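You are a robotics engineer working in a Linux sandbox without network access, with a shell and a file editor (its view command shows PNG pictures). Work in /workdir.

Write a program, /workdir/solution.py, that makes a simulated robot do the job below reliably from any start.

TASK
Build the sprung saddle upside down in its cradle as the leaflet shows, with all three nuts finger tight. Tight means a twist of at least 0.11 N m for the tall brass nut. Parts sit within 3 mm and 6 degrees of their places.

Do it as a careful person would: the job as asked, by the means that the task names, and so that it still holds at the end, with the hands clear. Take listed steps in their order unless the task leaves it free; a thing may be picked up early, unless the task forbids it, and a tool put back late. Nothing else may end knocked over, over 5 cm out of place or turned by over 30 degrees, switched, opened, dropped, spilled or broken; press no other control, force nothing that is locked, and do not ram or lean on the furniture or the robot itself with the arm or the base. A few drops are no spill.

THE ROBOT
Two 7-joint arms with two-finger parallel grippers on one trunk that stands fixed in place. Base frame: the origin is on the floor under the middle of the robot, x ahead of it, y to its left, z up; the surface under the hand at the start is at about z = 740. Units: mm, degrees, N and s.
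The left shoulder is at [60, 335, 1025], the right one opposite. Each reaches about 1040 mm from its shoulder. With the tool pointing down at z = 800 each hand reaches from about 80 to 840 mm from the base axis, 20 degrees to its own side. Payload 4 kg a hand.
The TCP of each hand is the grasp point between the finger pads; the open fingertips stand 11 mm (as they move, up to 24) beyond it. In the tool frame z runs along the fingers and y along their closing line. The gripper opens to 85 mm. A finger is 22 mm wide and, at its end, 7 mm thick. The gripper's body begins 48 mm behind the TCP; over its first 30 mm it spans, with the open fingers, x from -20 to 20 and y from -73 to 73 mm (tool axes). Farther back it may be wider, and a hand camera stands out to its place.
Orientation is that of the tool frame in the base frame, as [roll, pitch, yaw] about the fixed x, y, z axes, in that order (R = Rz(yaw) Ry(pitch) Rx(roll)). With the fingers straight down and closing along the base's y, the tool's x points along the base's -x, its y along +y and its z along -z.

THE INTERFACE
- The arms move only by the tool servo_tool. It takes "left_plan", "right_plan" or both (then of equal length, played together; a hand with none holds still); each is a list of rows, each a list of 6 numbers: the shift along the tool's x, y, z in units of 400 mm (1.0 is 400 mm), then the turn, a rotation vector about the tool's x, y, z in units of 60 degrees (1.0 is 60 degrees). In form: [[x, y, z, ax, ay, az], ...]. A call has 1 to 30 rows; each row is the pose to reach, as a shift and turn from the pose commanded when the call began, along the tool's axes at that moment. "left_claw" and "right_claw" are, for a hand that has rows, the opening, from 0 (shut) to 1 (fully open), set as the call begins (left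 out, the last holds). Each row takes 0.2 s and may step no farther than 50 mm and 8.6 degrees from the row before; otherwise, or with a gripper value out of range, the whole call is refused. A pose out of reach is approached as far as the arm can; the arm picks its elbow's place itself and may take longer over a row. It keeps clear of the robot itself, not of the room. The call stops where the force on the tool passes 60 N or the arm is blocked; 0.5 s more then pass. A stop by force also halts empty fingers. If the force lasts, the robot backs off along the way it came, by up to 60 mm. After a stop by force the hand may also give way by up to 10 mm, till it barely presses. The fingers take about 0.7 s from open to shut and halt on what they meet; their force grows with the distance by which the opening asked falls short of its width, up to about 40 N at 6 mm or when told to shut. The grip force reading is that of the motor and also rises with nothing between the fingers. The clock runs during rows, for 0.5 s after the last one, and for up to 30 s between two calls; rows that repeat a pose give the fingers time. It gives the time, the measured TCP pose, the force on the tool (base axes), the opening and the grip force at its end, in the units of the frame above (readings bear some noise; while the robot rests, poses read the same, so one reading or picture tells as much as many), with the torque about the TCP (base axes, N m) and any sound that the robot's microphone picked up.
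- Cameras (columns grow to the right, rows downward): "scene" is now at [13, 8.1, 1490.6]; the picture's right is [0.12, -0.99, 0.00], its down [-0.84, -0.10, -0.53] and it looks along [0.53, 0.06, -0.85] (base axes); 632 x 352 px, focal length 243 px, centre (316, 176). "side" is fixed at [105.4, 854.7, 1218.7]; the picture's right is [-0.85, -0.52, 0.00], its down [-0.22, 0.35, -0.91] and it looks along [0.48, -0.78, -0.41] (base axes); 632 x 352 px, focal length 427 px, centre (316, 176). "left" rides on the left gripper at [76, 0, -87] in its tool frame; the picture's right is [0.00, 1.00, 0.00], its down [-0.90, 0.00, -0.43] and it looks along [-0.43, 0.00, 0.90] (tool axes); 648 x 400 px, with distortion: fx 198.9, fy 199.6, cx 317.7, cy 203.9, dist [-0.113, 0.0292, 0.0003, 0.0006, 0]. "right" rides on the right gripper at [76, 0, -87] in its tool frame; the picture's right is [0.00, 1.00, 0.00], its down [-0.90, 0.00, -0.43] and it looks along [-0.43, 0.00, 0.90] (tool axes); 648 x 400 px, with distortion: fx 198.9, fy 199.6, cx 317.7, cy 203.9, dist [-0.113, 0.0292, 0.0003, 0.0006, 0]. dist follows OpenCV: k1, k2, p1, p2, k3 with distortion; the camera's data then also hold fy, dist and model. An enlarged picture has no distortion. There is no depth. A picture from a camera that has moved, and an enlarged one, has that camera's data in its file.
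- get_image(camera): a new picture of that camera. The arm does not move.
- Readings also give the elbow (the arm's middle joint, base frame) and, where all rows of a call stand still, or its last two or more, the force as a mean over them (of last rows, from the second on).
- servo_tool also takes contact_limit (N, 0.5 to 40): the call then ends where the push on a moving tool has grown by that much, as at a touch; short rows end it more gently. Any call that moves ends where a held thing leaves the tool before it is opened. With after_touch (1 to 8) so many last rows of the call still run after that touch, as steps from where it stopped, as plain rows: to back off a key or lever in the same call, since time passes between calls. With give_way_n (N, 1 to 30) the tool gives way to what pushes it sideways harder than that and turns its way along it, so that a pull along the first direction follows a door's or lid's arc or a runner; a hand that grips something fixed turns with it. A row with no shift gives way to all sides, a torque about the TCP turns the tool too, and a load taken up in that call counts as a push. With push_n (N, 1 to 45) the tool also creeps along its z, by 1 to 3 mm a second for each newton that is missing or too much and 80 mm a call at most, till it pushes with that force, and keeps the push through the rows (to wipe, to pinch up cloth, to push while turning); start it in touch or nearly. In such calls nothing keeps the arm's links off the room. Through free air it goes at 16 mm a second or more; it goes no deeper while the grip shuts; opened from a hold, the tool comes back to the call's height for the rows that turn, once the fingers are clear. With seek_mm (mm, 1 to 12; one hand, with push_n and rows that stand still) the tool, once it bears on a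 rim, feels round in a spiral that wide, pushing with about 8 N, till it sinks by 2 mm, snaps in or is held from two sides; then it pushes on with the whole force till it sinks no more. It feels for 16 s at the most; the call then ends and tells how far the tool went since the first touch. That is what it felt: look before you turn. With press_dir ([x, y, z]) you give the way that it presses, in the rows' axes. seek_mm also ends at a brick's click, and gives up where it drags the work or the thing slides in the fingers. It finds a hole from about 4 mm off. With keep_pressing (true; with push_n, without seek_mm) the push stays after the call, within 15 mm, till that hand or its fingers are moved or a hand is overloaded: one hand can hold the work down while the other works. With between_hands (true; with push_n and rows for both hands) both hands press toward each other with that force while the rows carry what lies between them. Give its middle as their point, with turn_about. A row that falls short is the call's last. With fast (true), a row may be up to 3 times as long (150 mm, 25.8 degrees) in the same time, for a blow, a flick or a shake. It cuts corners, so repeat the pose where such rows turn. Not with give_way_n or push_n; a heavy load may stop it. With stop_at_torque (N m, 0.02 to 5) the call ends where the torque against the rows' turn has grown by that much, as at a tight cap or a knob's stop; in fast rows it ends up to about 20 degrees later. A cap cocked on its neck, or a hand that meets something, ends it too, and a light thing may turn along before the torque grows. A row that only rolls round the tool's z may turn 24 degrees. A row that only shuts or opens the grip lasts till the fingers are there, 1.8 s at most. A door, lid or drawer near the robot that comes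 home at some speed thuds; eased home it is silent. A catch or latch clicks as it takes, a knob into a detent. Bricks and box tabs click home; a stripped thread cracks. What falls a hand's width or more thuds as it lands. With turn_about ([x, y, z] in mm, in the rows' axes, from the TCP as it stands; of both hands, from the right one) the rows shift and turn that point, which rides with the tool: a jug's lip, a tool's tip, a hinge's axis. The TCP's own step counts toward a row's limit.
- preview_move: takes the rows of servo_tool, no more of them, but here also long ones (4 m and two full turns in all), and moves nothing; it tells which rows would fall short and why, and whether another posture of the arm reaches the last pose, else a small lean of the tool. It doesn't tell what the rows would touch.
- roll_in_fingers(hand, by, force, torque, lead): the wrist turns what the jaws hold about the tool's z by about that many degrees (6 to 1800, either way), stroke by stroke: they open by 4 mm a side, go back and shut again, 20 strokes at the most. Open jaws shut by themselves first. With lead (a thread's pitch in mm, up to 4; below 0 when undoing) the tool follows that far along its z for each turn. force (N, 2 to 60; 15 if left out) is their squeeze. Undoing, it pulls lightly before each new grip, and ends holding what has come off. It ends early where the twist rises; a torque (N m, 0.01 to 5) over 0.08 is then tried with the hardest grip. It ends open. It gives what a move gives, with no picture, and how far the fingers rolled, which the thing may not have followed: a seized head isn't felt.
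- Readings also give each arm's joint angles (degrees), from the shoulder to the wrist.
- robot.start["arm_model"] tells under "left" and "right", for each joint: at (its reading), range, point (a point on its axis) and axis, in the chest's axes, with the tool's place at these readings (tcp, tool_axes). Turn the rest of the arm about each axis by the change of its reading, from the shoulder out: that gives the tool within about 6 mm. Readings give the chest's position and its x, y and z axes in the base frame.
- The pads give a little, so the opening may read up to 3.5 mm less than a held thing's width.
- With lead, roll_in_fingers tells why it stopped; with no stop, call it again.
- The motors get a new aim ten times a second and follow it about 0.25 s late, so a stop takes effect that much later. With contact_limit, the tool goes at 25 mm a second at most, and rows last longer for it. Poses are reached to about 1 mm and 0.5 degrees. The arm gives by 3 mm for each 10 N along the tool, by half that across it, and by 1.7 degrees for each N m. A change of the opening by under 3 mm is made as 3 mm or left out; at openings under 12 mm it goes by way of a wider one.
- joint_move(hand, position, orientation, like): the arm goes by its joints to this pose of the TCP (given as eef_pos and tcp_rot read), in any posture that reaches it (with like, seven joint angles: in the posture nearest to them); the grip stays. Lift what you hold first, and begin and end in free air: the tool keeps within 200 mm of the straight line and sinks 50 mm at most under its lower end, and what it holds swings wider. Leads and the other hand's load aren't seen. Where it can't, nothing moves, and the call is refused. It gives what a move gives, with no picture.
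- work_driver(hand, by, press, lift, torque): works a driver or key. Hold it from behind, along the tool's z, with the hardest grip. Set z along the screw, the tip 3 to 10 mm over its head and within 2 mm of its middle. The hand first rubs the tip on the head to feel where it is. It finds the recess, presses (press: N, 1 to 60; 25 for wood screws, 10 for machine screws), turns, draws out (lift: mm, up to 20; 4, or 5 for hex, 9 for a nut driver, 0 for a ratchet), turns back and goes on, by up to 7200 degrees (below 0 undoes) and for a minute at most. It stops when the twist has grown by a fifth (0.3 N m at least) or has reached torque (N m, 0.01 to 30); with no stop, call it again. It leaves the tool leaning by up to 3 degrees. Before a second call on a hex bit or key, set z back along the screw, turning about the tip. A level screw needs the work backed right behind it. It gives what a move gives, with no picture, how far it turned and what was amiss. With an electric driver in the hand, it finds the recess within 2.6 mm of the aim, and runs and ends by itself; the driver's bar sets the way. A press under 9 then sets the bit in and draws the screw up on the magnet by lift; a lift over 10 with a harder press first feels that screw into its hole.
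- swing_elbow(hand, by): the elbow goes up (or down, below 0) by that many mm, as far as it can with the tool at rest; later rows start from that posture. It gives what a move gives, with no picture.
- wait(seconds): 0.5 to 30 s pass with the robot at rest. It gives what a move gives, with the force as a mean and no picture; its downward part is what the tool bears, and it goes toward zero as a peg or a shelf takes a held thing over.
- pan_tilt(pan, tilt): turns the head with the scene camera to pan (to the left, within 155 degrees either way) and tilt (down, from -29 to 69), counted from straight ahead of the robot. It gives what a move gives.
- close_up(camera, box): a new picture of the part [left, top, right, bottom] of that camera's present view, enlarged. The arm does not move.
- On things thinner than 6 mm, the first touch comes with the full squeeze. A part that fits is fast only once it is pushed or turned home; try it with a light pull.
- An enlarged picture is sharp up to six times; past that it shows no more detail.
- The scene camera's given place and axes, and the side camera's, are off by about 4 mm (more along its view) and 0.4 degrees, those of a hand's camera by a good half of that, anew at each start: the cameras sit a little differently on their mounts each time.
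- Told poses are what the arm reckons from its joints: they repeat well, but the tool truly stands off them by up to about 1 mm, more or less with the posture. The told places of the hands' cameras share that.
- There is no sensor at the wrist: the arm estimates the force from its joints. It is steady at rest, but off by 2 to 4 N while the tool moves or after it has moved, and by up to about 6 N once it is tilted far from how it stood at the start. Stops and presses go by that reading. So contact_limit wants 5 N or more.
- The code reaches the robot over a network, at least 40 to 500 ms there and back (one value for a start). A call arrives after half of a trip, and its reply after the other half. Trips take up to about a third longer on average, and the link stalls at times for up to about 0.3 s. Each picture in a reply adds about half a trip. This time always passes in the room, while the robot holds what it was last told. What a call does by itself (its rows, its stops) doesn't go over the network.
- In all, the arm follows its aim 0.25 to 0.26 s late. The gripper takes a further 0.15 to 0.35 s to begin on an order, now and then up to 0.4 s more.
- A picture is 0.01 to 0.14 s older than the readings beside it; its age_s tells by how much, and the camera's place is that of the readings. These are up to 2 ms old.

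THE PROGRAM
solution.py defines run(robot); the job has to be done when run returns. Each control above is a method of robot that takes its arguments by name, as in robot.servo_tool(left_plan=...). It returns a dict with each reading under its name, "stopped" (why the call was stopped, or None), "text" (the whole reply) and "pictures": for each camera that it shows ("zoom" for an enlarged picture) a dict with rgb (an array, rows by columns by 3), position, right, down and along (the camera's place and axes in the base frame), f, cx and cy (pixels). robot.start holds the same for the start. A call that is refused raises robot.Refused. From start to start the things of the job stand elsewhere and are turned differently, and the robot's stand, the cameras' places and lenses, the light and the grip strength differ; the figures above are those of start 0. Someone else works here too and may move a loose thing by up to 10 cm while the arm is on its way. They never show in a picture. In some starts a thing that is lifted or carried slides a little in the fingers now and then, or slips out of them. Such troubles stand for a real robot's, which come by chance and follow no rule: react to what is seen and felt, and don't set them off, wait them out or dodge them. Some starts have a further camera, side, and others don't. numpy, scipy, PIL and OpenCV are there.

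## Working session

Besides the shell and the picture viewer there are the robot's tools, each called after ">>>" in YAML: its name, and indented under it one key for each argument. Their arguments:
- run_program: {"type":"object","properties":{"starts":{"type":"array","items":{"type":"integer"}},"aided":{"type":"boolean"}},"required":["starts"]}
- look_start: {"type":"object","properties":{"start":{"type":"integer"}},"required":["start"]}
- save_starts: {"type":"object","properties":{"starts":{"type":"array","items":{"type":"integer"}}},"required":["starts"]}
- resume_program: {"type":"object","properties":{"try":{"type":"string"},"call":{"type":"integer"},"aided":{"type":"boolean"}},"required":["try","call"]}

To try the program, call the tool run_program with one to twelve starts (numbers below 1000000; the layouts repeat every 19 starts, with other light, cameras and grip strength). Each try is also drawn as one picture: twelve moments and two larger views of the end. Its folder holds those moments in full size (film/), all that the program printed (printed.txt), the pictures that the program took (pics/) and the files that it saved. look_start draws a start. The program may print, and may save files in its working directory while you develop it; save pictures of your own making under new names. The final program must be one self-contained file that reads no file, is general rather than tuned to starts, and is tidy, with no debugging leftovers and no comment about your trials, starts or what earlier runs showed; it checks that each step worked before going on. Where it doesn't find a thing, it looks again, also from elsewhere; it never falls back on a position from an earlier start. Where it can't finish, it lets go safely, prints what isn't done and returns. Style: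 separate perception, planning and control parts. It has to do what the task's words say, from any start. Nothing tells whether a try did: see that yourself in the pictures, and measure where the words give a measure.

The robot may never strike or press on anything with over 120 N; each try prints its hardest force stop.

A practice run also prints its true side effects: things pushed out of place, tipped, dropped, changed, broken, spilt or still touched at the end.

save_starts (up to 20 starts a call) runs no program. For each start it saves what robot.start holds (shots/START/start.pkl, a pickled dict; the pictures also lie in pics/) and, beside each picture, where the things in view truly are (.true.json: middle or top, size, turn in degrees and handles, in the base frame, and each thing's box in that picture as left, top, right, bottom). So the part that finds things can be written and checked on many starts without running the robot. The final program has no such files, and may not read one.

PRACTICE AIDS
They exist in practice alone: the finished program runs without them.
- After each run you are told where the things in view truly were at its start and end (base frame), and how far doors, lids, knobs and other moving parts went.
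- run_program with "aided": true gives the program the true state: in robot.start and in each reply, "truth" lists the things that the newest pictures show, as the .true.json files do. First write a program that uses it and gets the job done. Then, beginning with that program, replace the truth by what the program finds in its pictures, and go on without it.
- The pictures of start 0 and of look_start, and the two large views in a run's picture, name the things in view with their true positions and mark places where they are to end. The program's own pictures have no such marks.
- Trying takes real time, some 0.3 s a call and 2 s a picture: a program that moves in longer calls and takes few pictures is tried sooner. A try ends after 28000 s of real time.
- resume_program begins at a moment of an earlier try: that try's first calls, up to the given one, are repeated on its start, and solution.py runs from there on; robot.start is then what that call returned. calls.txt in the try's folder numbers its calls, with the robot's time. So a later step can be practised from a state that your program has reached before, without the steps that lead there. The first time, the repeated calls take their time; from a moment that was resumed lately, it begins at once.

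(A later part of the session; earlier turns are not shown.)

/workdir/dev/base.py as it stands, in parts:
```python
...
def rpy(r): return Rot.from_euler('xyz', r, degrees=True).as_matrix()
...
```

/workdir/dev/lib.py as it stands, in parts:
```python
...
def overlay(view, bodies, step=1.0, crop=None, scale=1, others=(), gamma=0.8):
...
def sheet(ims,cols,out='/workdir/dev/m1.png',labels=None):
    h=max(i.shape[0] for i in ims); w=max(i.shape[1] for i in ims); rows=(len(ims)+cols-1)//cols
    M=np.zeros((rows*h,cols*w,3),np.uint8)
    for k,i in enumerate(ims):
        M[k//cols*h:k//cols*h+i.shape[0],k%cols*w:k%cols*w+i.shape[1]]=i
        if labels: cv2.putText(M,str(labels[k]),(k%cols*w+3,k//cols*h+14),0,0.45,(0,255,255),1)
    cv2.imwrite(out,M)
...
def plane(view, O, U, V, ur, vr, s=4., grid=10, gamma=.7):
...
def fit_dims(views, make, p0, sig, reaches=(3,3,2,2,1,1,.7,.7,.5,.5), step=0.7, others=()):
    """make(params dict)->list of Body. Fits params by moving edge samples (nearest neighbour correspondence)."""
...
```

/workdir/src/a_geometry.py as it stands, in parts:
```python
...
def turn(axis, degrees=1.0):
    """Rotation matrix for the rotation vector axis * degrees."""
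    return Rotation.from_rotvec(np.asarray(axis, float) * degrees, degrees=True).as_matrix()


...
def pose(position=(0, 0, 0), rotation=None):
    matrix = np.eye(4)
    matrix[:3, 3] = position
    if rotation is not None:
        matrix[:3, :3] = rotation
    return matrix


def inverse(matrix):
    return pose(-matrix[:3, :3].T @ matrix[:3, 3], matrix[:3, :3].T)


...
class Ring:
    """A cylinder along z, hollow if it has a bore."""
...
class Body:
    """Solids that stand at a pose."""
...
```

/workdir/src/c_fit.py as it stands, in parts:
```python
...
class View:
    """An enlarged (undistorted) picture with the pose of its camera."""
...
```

View /workdir/dev/m1.png

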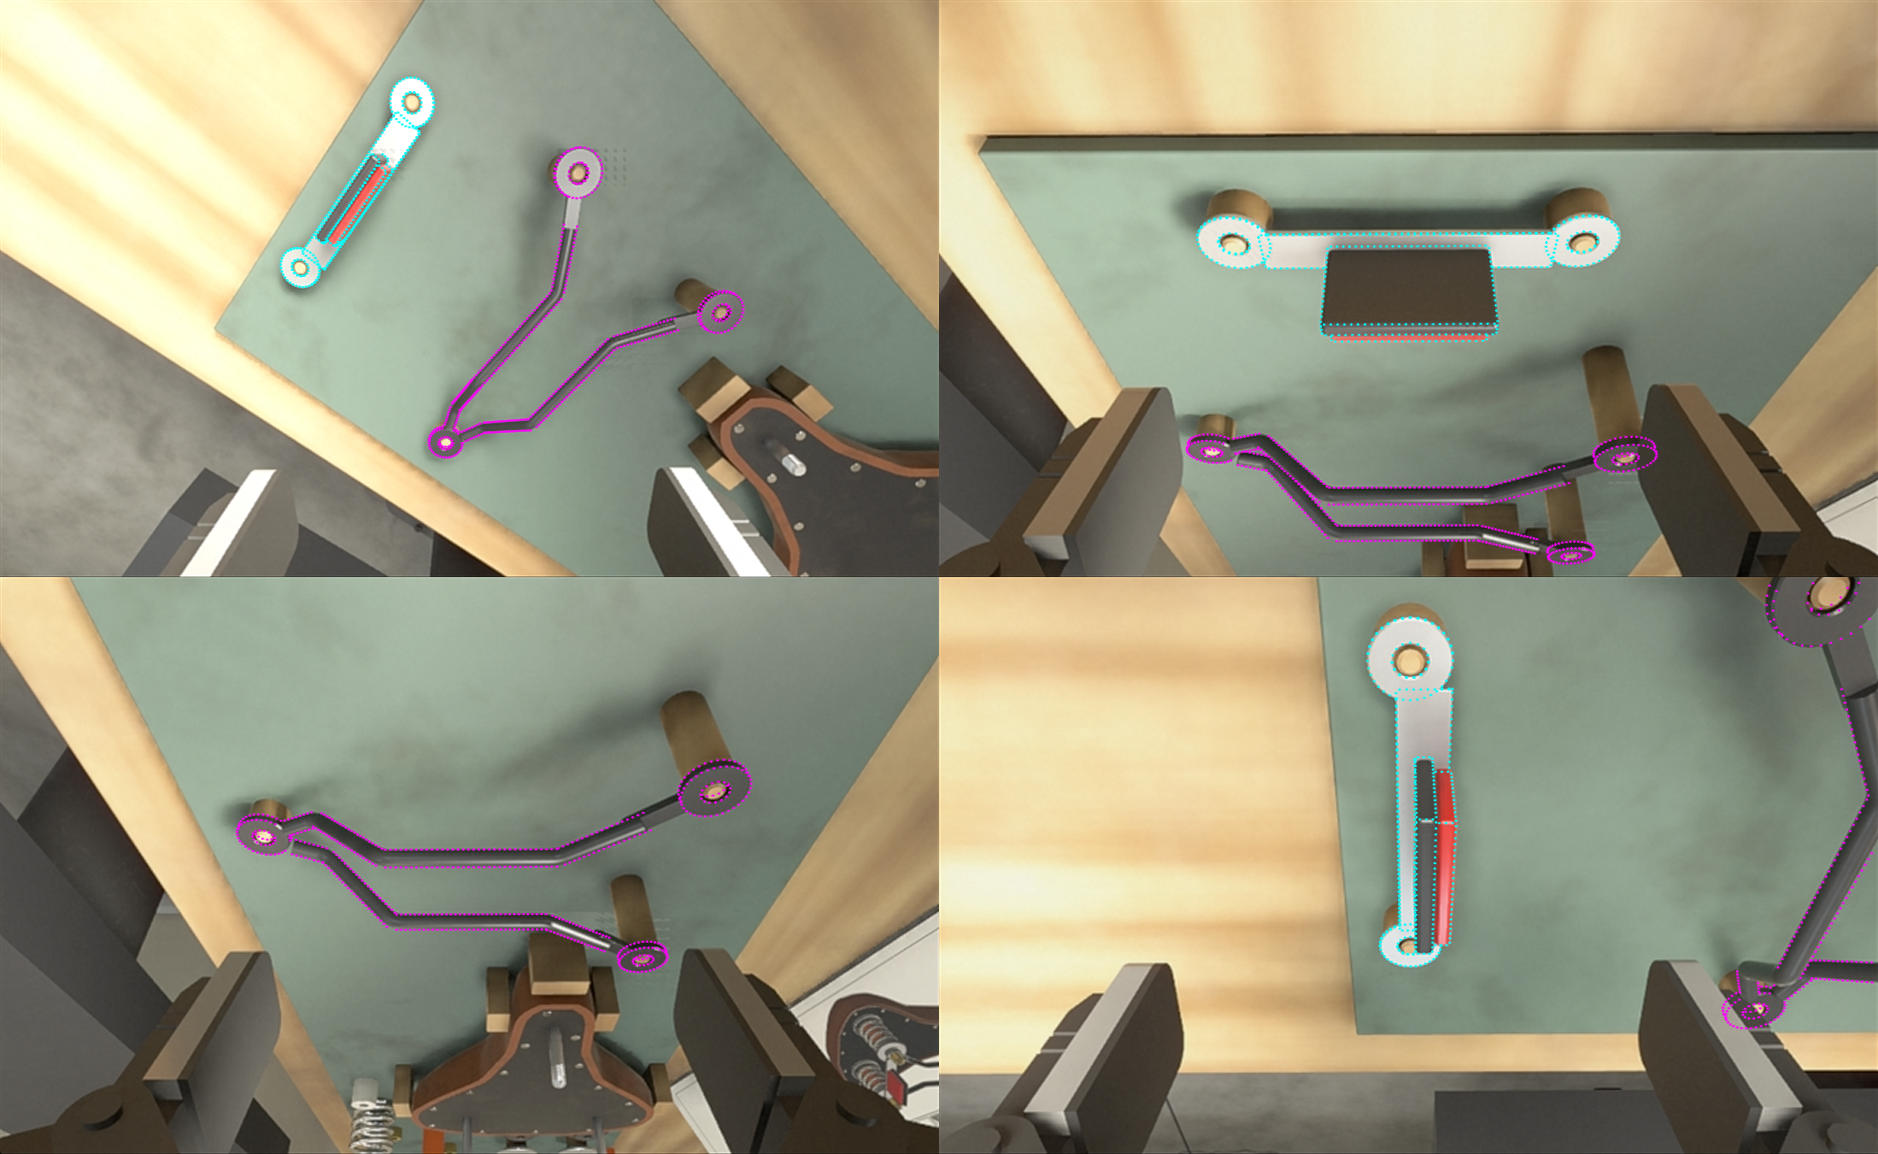

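```bash
cd /workdir/dev; cat > t4.py <<'E'
from lib import *
B=np.array([475,95,749.])
L=pickle.load(open(f'../runs/005_start4/log.pkl','rb'))
M={'left':pose([-0.38,2.8,-3.15],turn([0.04,-0.16,0.51])),'right':pose([.99,1.53,.77],turn([.36,.26,.1]))}
for e in L: e['v']=View(e['pic'],M[e['cam']])
RV=[(-15,-118),(34,-119),(82,-114),(119,-86),(104,-41),(72,-4),(51,40),(42,88),(22,122),(11,75),(-1,28),(-26,-14),(-56,-53),(-60,-99)]
p=dict(rz=37.5,rd=6,ax=-25,ay=-78,bx=85,by=-78,nx=30,ny=98,az=109,bz=109,nz=75,td=6,sd=8,ch=1.5)
for i,(x,y) in enumerate(RV): p[f'x{i}']=x; p[f'y{i}']=y
def make(p):
    s=[Ring(p['rd'],0,p['rz']-.05,p['rz'],(p[f'x{i}'],p[f'y{i}'])) for i in range(14)]
    for k in 'abn':
        s+=[Ring(p['td'],0,p[k+'z']-.05,p[k+'z'],(p[k+'x'],p[k+'y'])),Ring(p['sd'],0,p[k+'z']-12,p[k+'z']-p['ch'],(p[k+'x'],p[k+'y']))]
    return [Body(s,pose(B))]
for cam,tags in (('right',('stud','saddle')),('left',('nose',))):
    vs=[e['v'] for e in L if e['tag'] in tags]
    q=fit_dims(vs,make,p,{k:2 for k in p},step=.4)
    if cam=='right': ims=[overlay(L[i]['v'],make(q),.8,(B+[-25 if i%3==1 else 85,-78,106],10),310) for i in (7,8,10,11,13,14)]
    else: ims+=[overlay(v,make(q),.8,(B+[30,98,72],10),310) for v in vs]
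ims+=[overlay(L[i]['v'],[],.8,(np.array([357,-66,772.]),40),310) for i in (9,12)]
sheet(ims,6)
E
python3 t4.py
```

```text
score 0.7016628479960172 {'rz': 40.79, 'rd': 5.42, 'ax': -25.12, 'ay': -77.44, 'bx': 84.92, 'by': -77.41, 'nx': 29.61, 'ny': 98.46, 'az': 110.28, 'bz': 110.34, 'nz': 75.63, 'td': 5.85, 'sd': 7.61, 'ch': 1.86, 'x0': -12.09, 'y0': -117.21, 'x1': 36.24, 'y1': -118.76, 'x2': 83.97, 'y2': -113.35, 'x3': 120.33, 'y3': -86.06, 'x4': 105.17, 'y4': -41.96, 'x5': 73.85, 'y5': -4.86, 'x6': 53.54, 'y6': 38.63, 'x7': 44.51, 'y7': 85.64, 'x8': 22.83, 'y8': 119.36, 'x9': 13.69, 'y9': 73.01, 'x10': 1.6, 'y10': 26.64, 'x11': -22.73, 'y11': -14.57, 'x12': -52.61, 'y12': -52.65, 'x13': -56.3, 'y13': -97.92}
score 0.40505054480900615 {'rz': 41.53, 'rd': 3.1, 'ax': -25.0, 'ay': -78.0, 'bx': 85.0, 'by': -78.0, 'nx': 30.2, 'ny': 97.29, 'az': 109.0, 'bz': 109.0, 'nz': 76.7, 'td': 6.07, 'sd': 7.85, 'ch': 2.11, 'x0': -15.0, 'y0': -118.0, 'x1': 34.0, 'y1': -119.0, 'x2': 82.0, 'y2': -114.0, 'x3': 119.0, 'y3': -86.0, 'x4': 104.0, 'y4': -41.0, 'x5': 72.0, 'y5': -4.0, 'x6': 51.29, 'y6': 40.75, 'x7': 42.31, 'y7': 87.72, 'x8': 22.49, 'y8': 121.67, 'x9': 10.99, 'y9': 74.99, 'x10': -0.65, 'y10': 28.89, 'x11': -26.0, 'y11': -14.0, 'x12': -56.0, 'y12': -53.0, 'x13': -60.0, 'y13': -99.0}
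```

View /workdir/dev/m1.png

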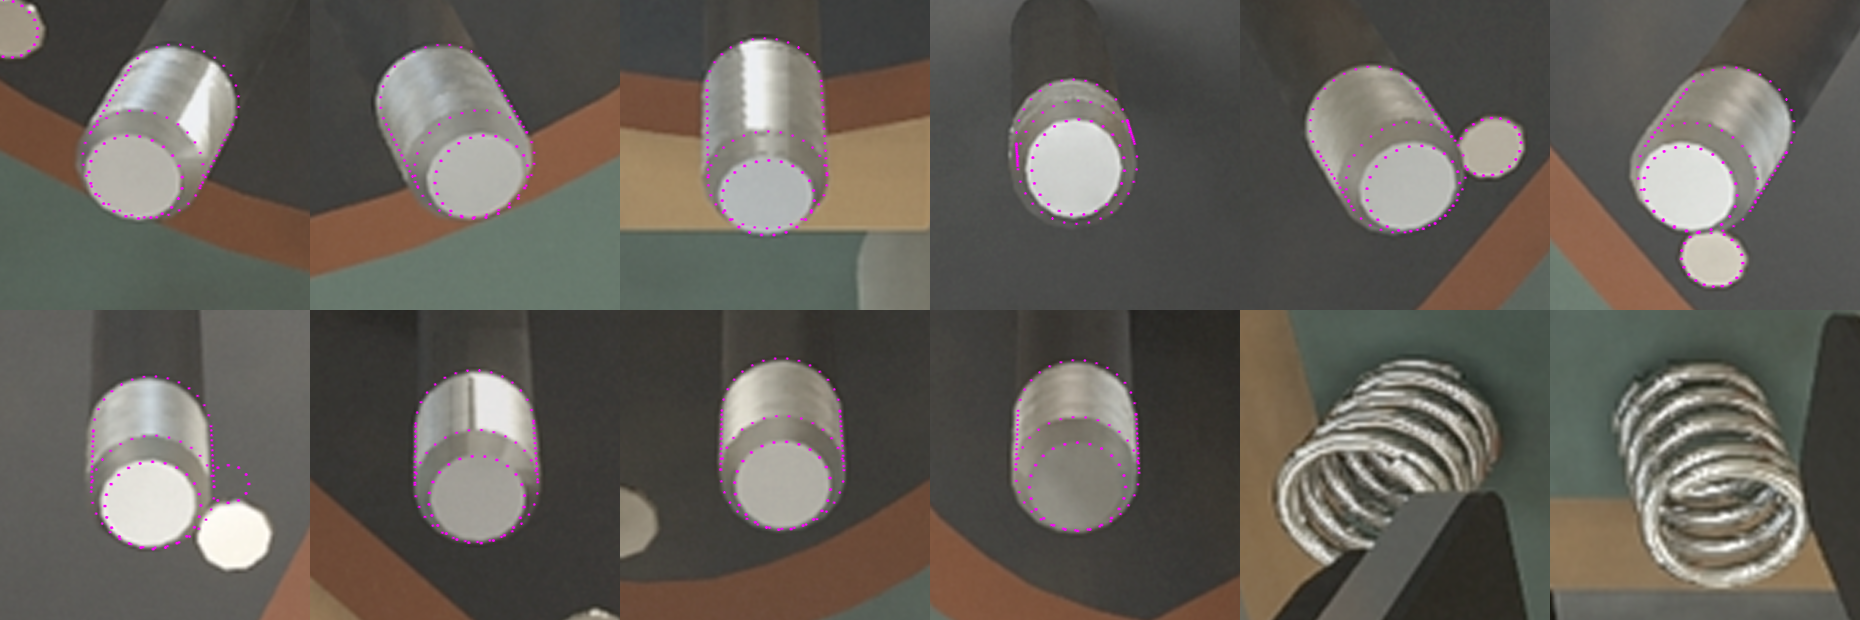

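```bash
cd /workdir/dev; cat > t5.py <<'E'
from lib import *
import json
ims=[]
for s,z in ((5,740),(5,0),(18,740),(18,0),(9,740),(1,740)):
    d=pickle.load(open(f'../shots/{s}/start.pkl','rb'))
    th={t['name']:t for t in json.load(open(f'../shots/{s}/pics/000_scene.true.json'))['things']}
    B=np.array(th['brown saddle top']['centre'])-[30,0,0]; B[2]=z
    v=View(d['pictures']['scene'])
    ims.append(plane(v,B,-Y,-X,(-900,900),(-800,400),.5,50))
sheet(ims,2)
E
python3 t5.py
```

```text
(no output)
```

View /workdir/dev/m1.png

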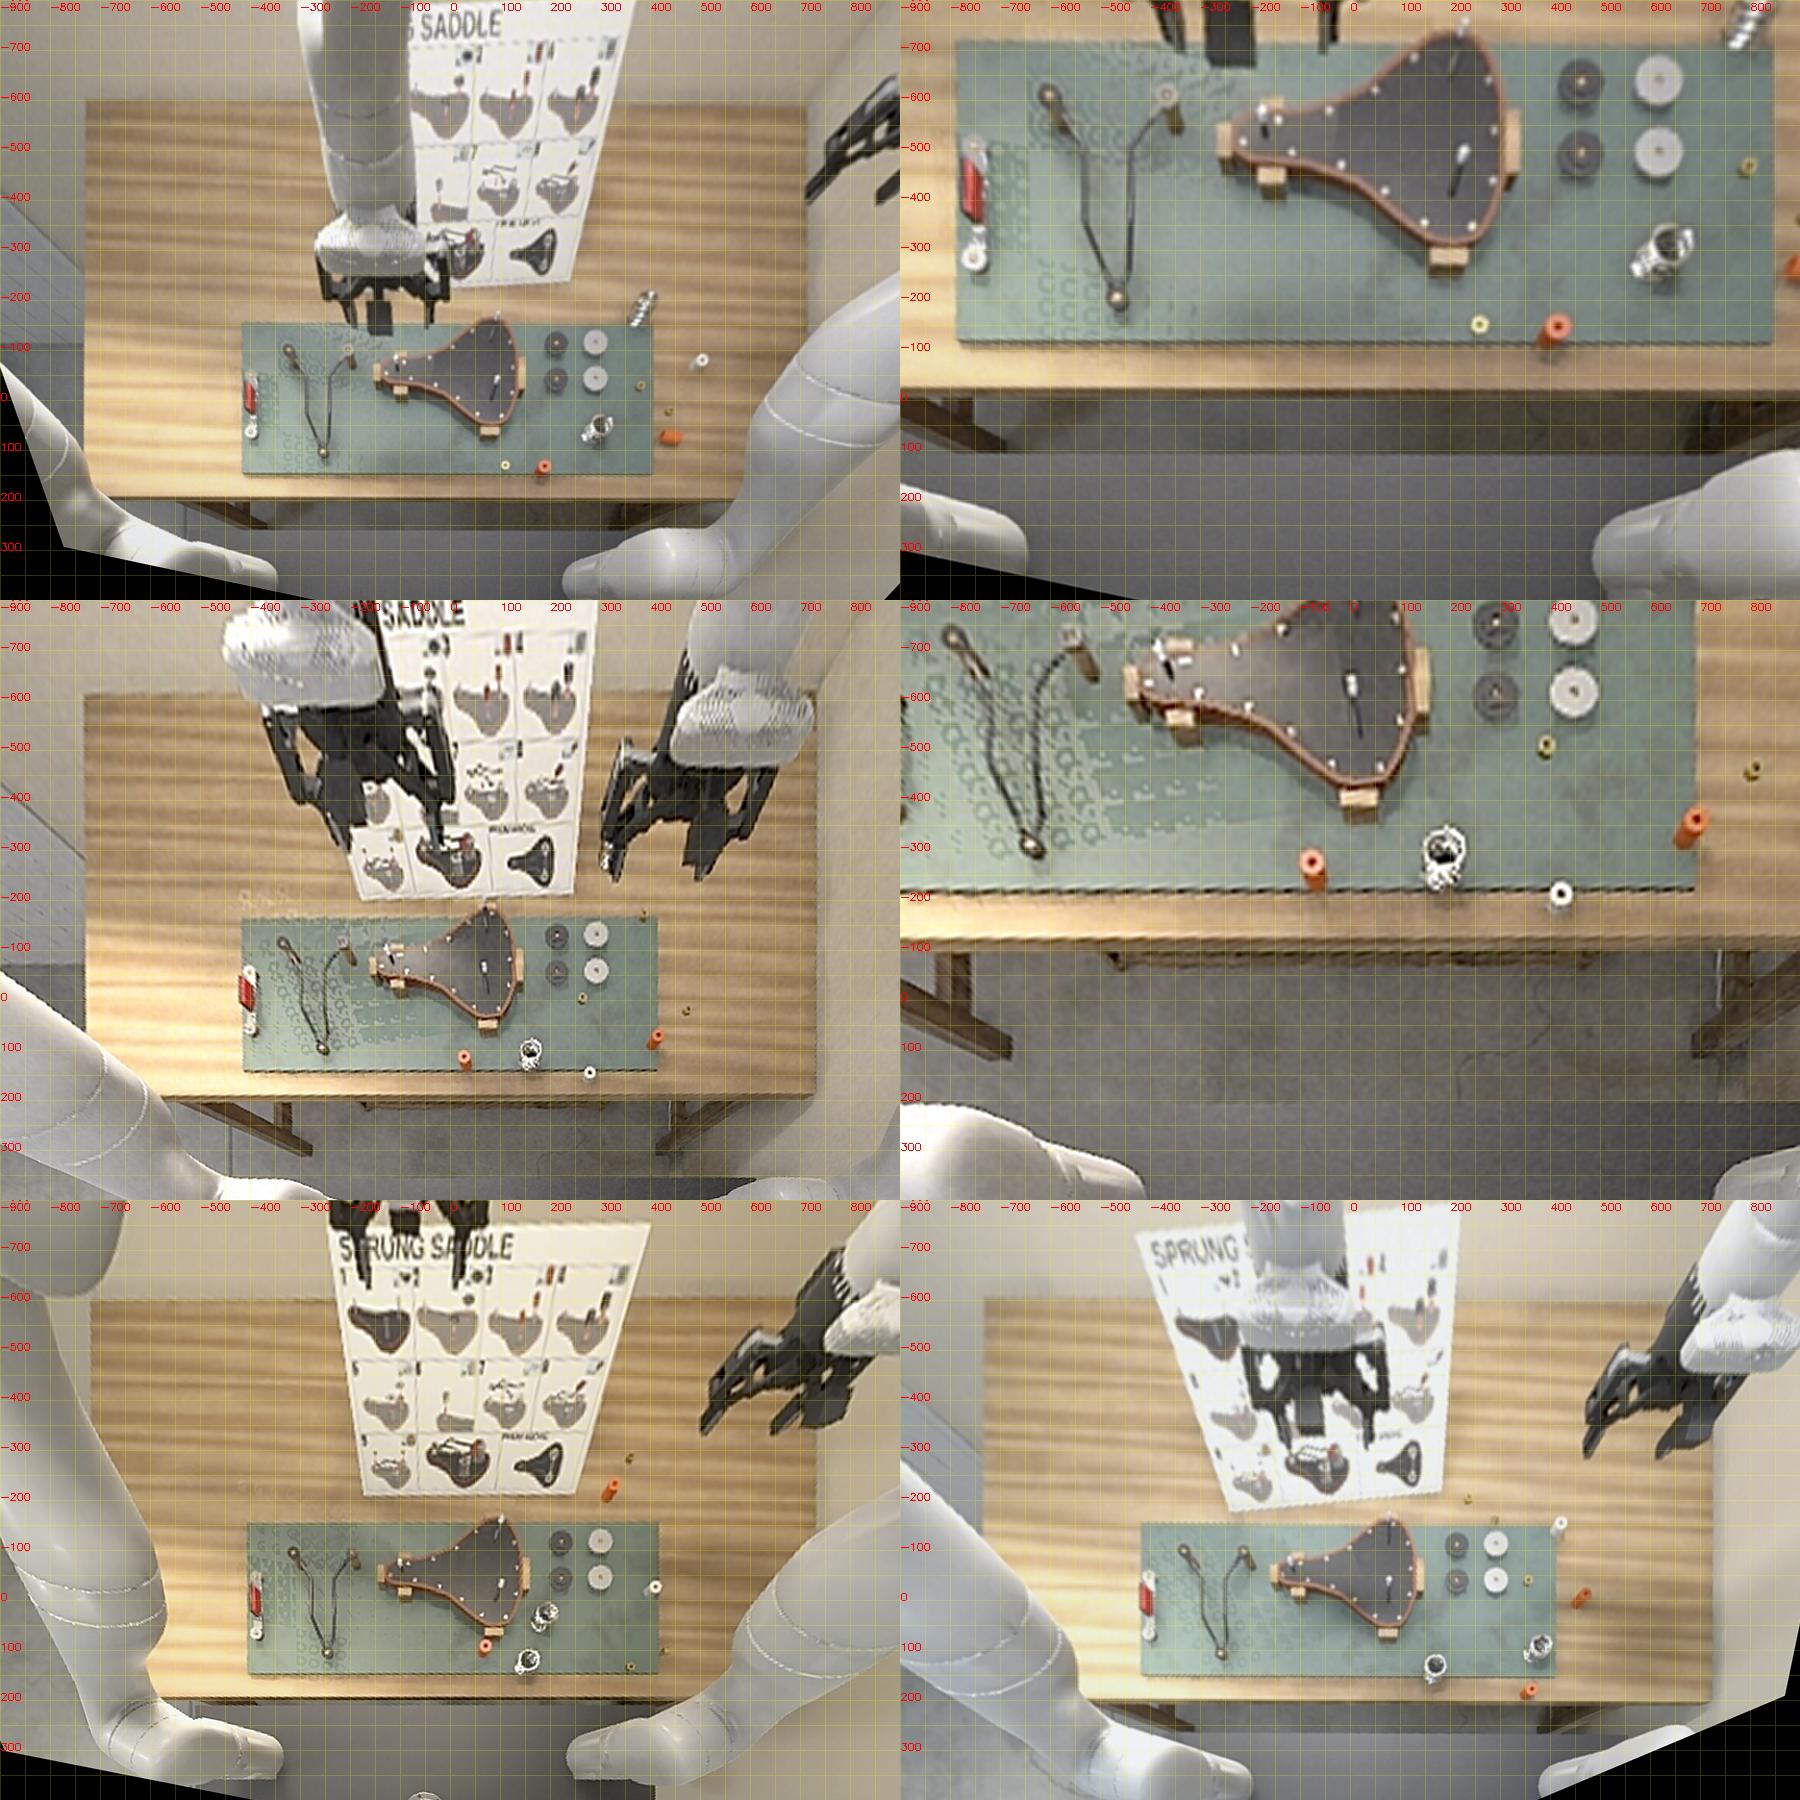

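```bash
cd /workdir/dev; cat > t6.py <<'E'
from lib import *
from base import rpy
L=pickle.load(open(f'../runs/005_start4/log.pkl','rb'))
M={'left':pose([-0.38,2.8,-3.15],turn([0.04,-0.16,0.51])),'right':pose([.99,1.53,.77],turn([.36,.26,.1]))}
N={}
for cam in M:
    Ts=[inverse(pose(e['r'][cam+'_eef_pos'],rpy(e['r'][cam+'_tcp_rot'])))@View(e['pic']).told for e in L if e['cam']==cam]
    N[cam]=pose(np.mean([T[:3,3] for T in Ts],0),Rotation.from_matrix([T[:3,:3] for T in Ts]).mean().as_matrix())
    print(cam,N[cam].round(4).tolist(),np.std([T[:3,3] for T in Ts],0))
tip=lambda w: math.sqrt(57.5**2-(w/2-5.7)**2)-33
def fingers(p,w):
    return [box((-p['hx'],p['hx']),(g*(w/2+p['y0']),g*(w/2+p['y1'])),(tip(w)+p['z0'],tip(w)+p['z1'])) for g in (1,-1)]
p=dict(hx=11,y0=0,y1=7,z0=-37.5,z1=0)
ims=[]
for i in (3,4,20,21):
    e=L[i]; cam=e['cam']; v=View(e['pic'],M[cam]); v.told=N[cam]; w=e['r'][cam+'_grip_width']
    ims.append(overlay(v,[Body(fingers(p,w))],1.5,scale=1.45,gamma=.5))
sheet(ims,2)
E
python3 t6.py
```

```text
left [[0.0014, -0.9025, -0.4306, 75.4936], [1.0, 0.001, 0.0012, 0.4642], [-0.0007, -0.4306, 0.9025, -87.0365], [0.0, 0.0, 0.0, 1.0]] [0.69 0.69 0.47]
right [[0.0016, -0.9027, -0.4303, 75.669], [1.0, 0.0013, 0.0009, 0.0476], [-0.0003, -0.4303, 0.9027, -86.5073], [0.0, 0.0, 0.0, 1.0]] [0.16 0.11 0.15]
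```

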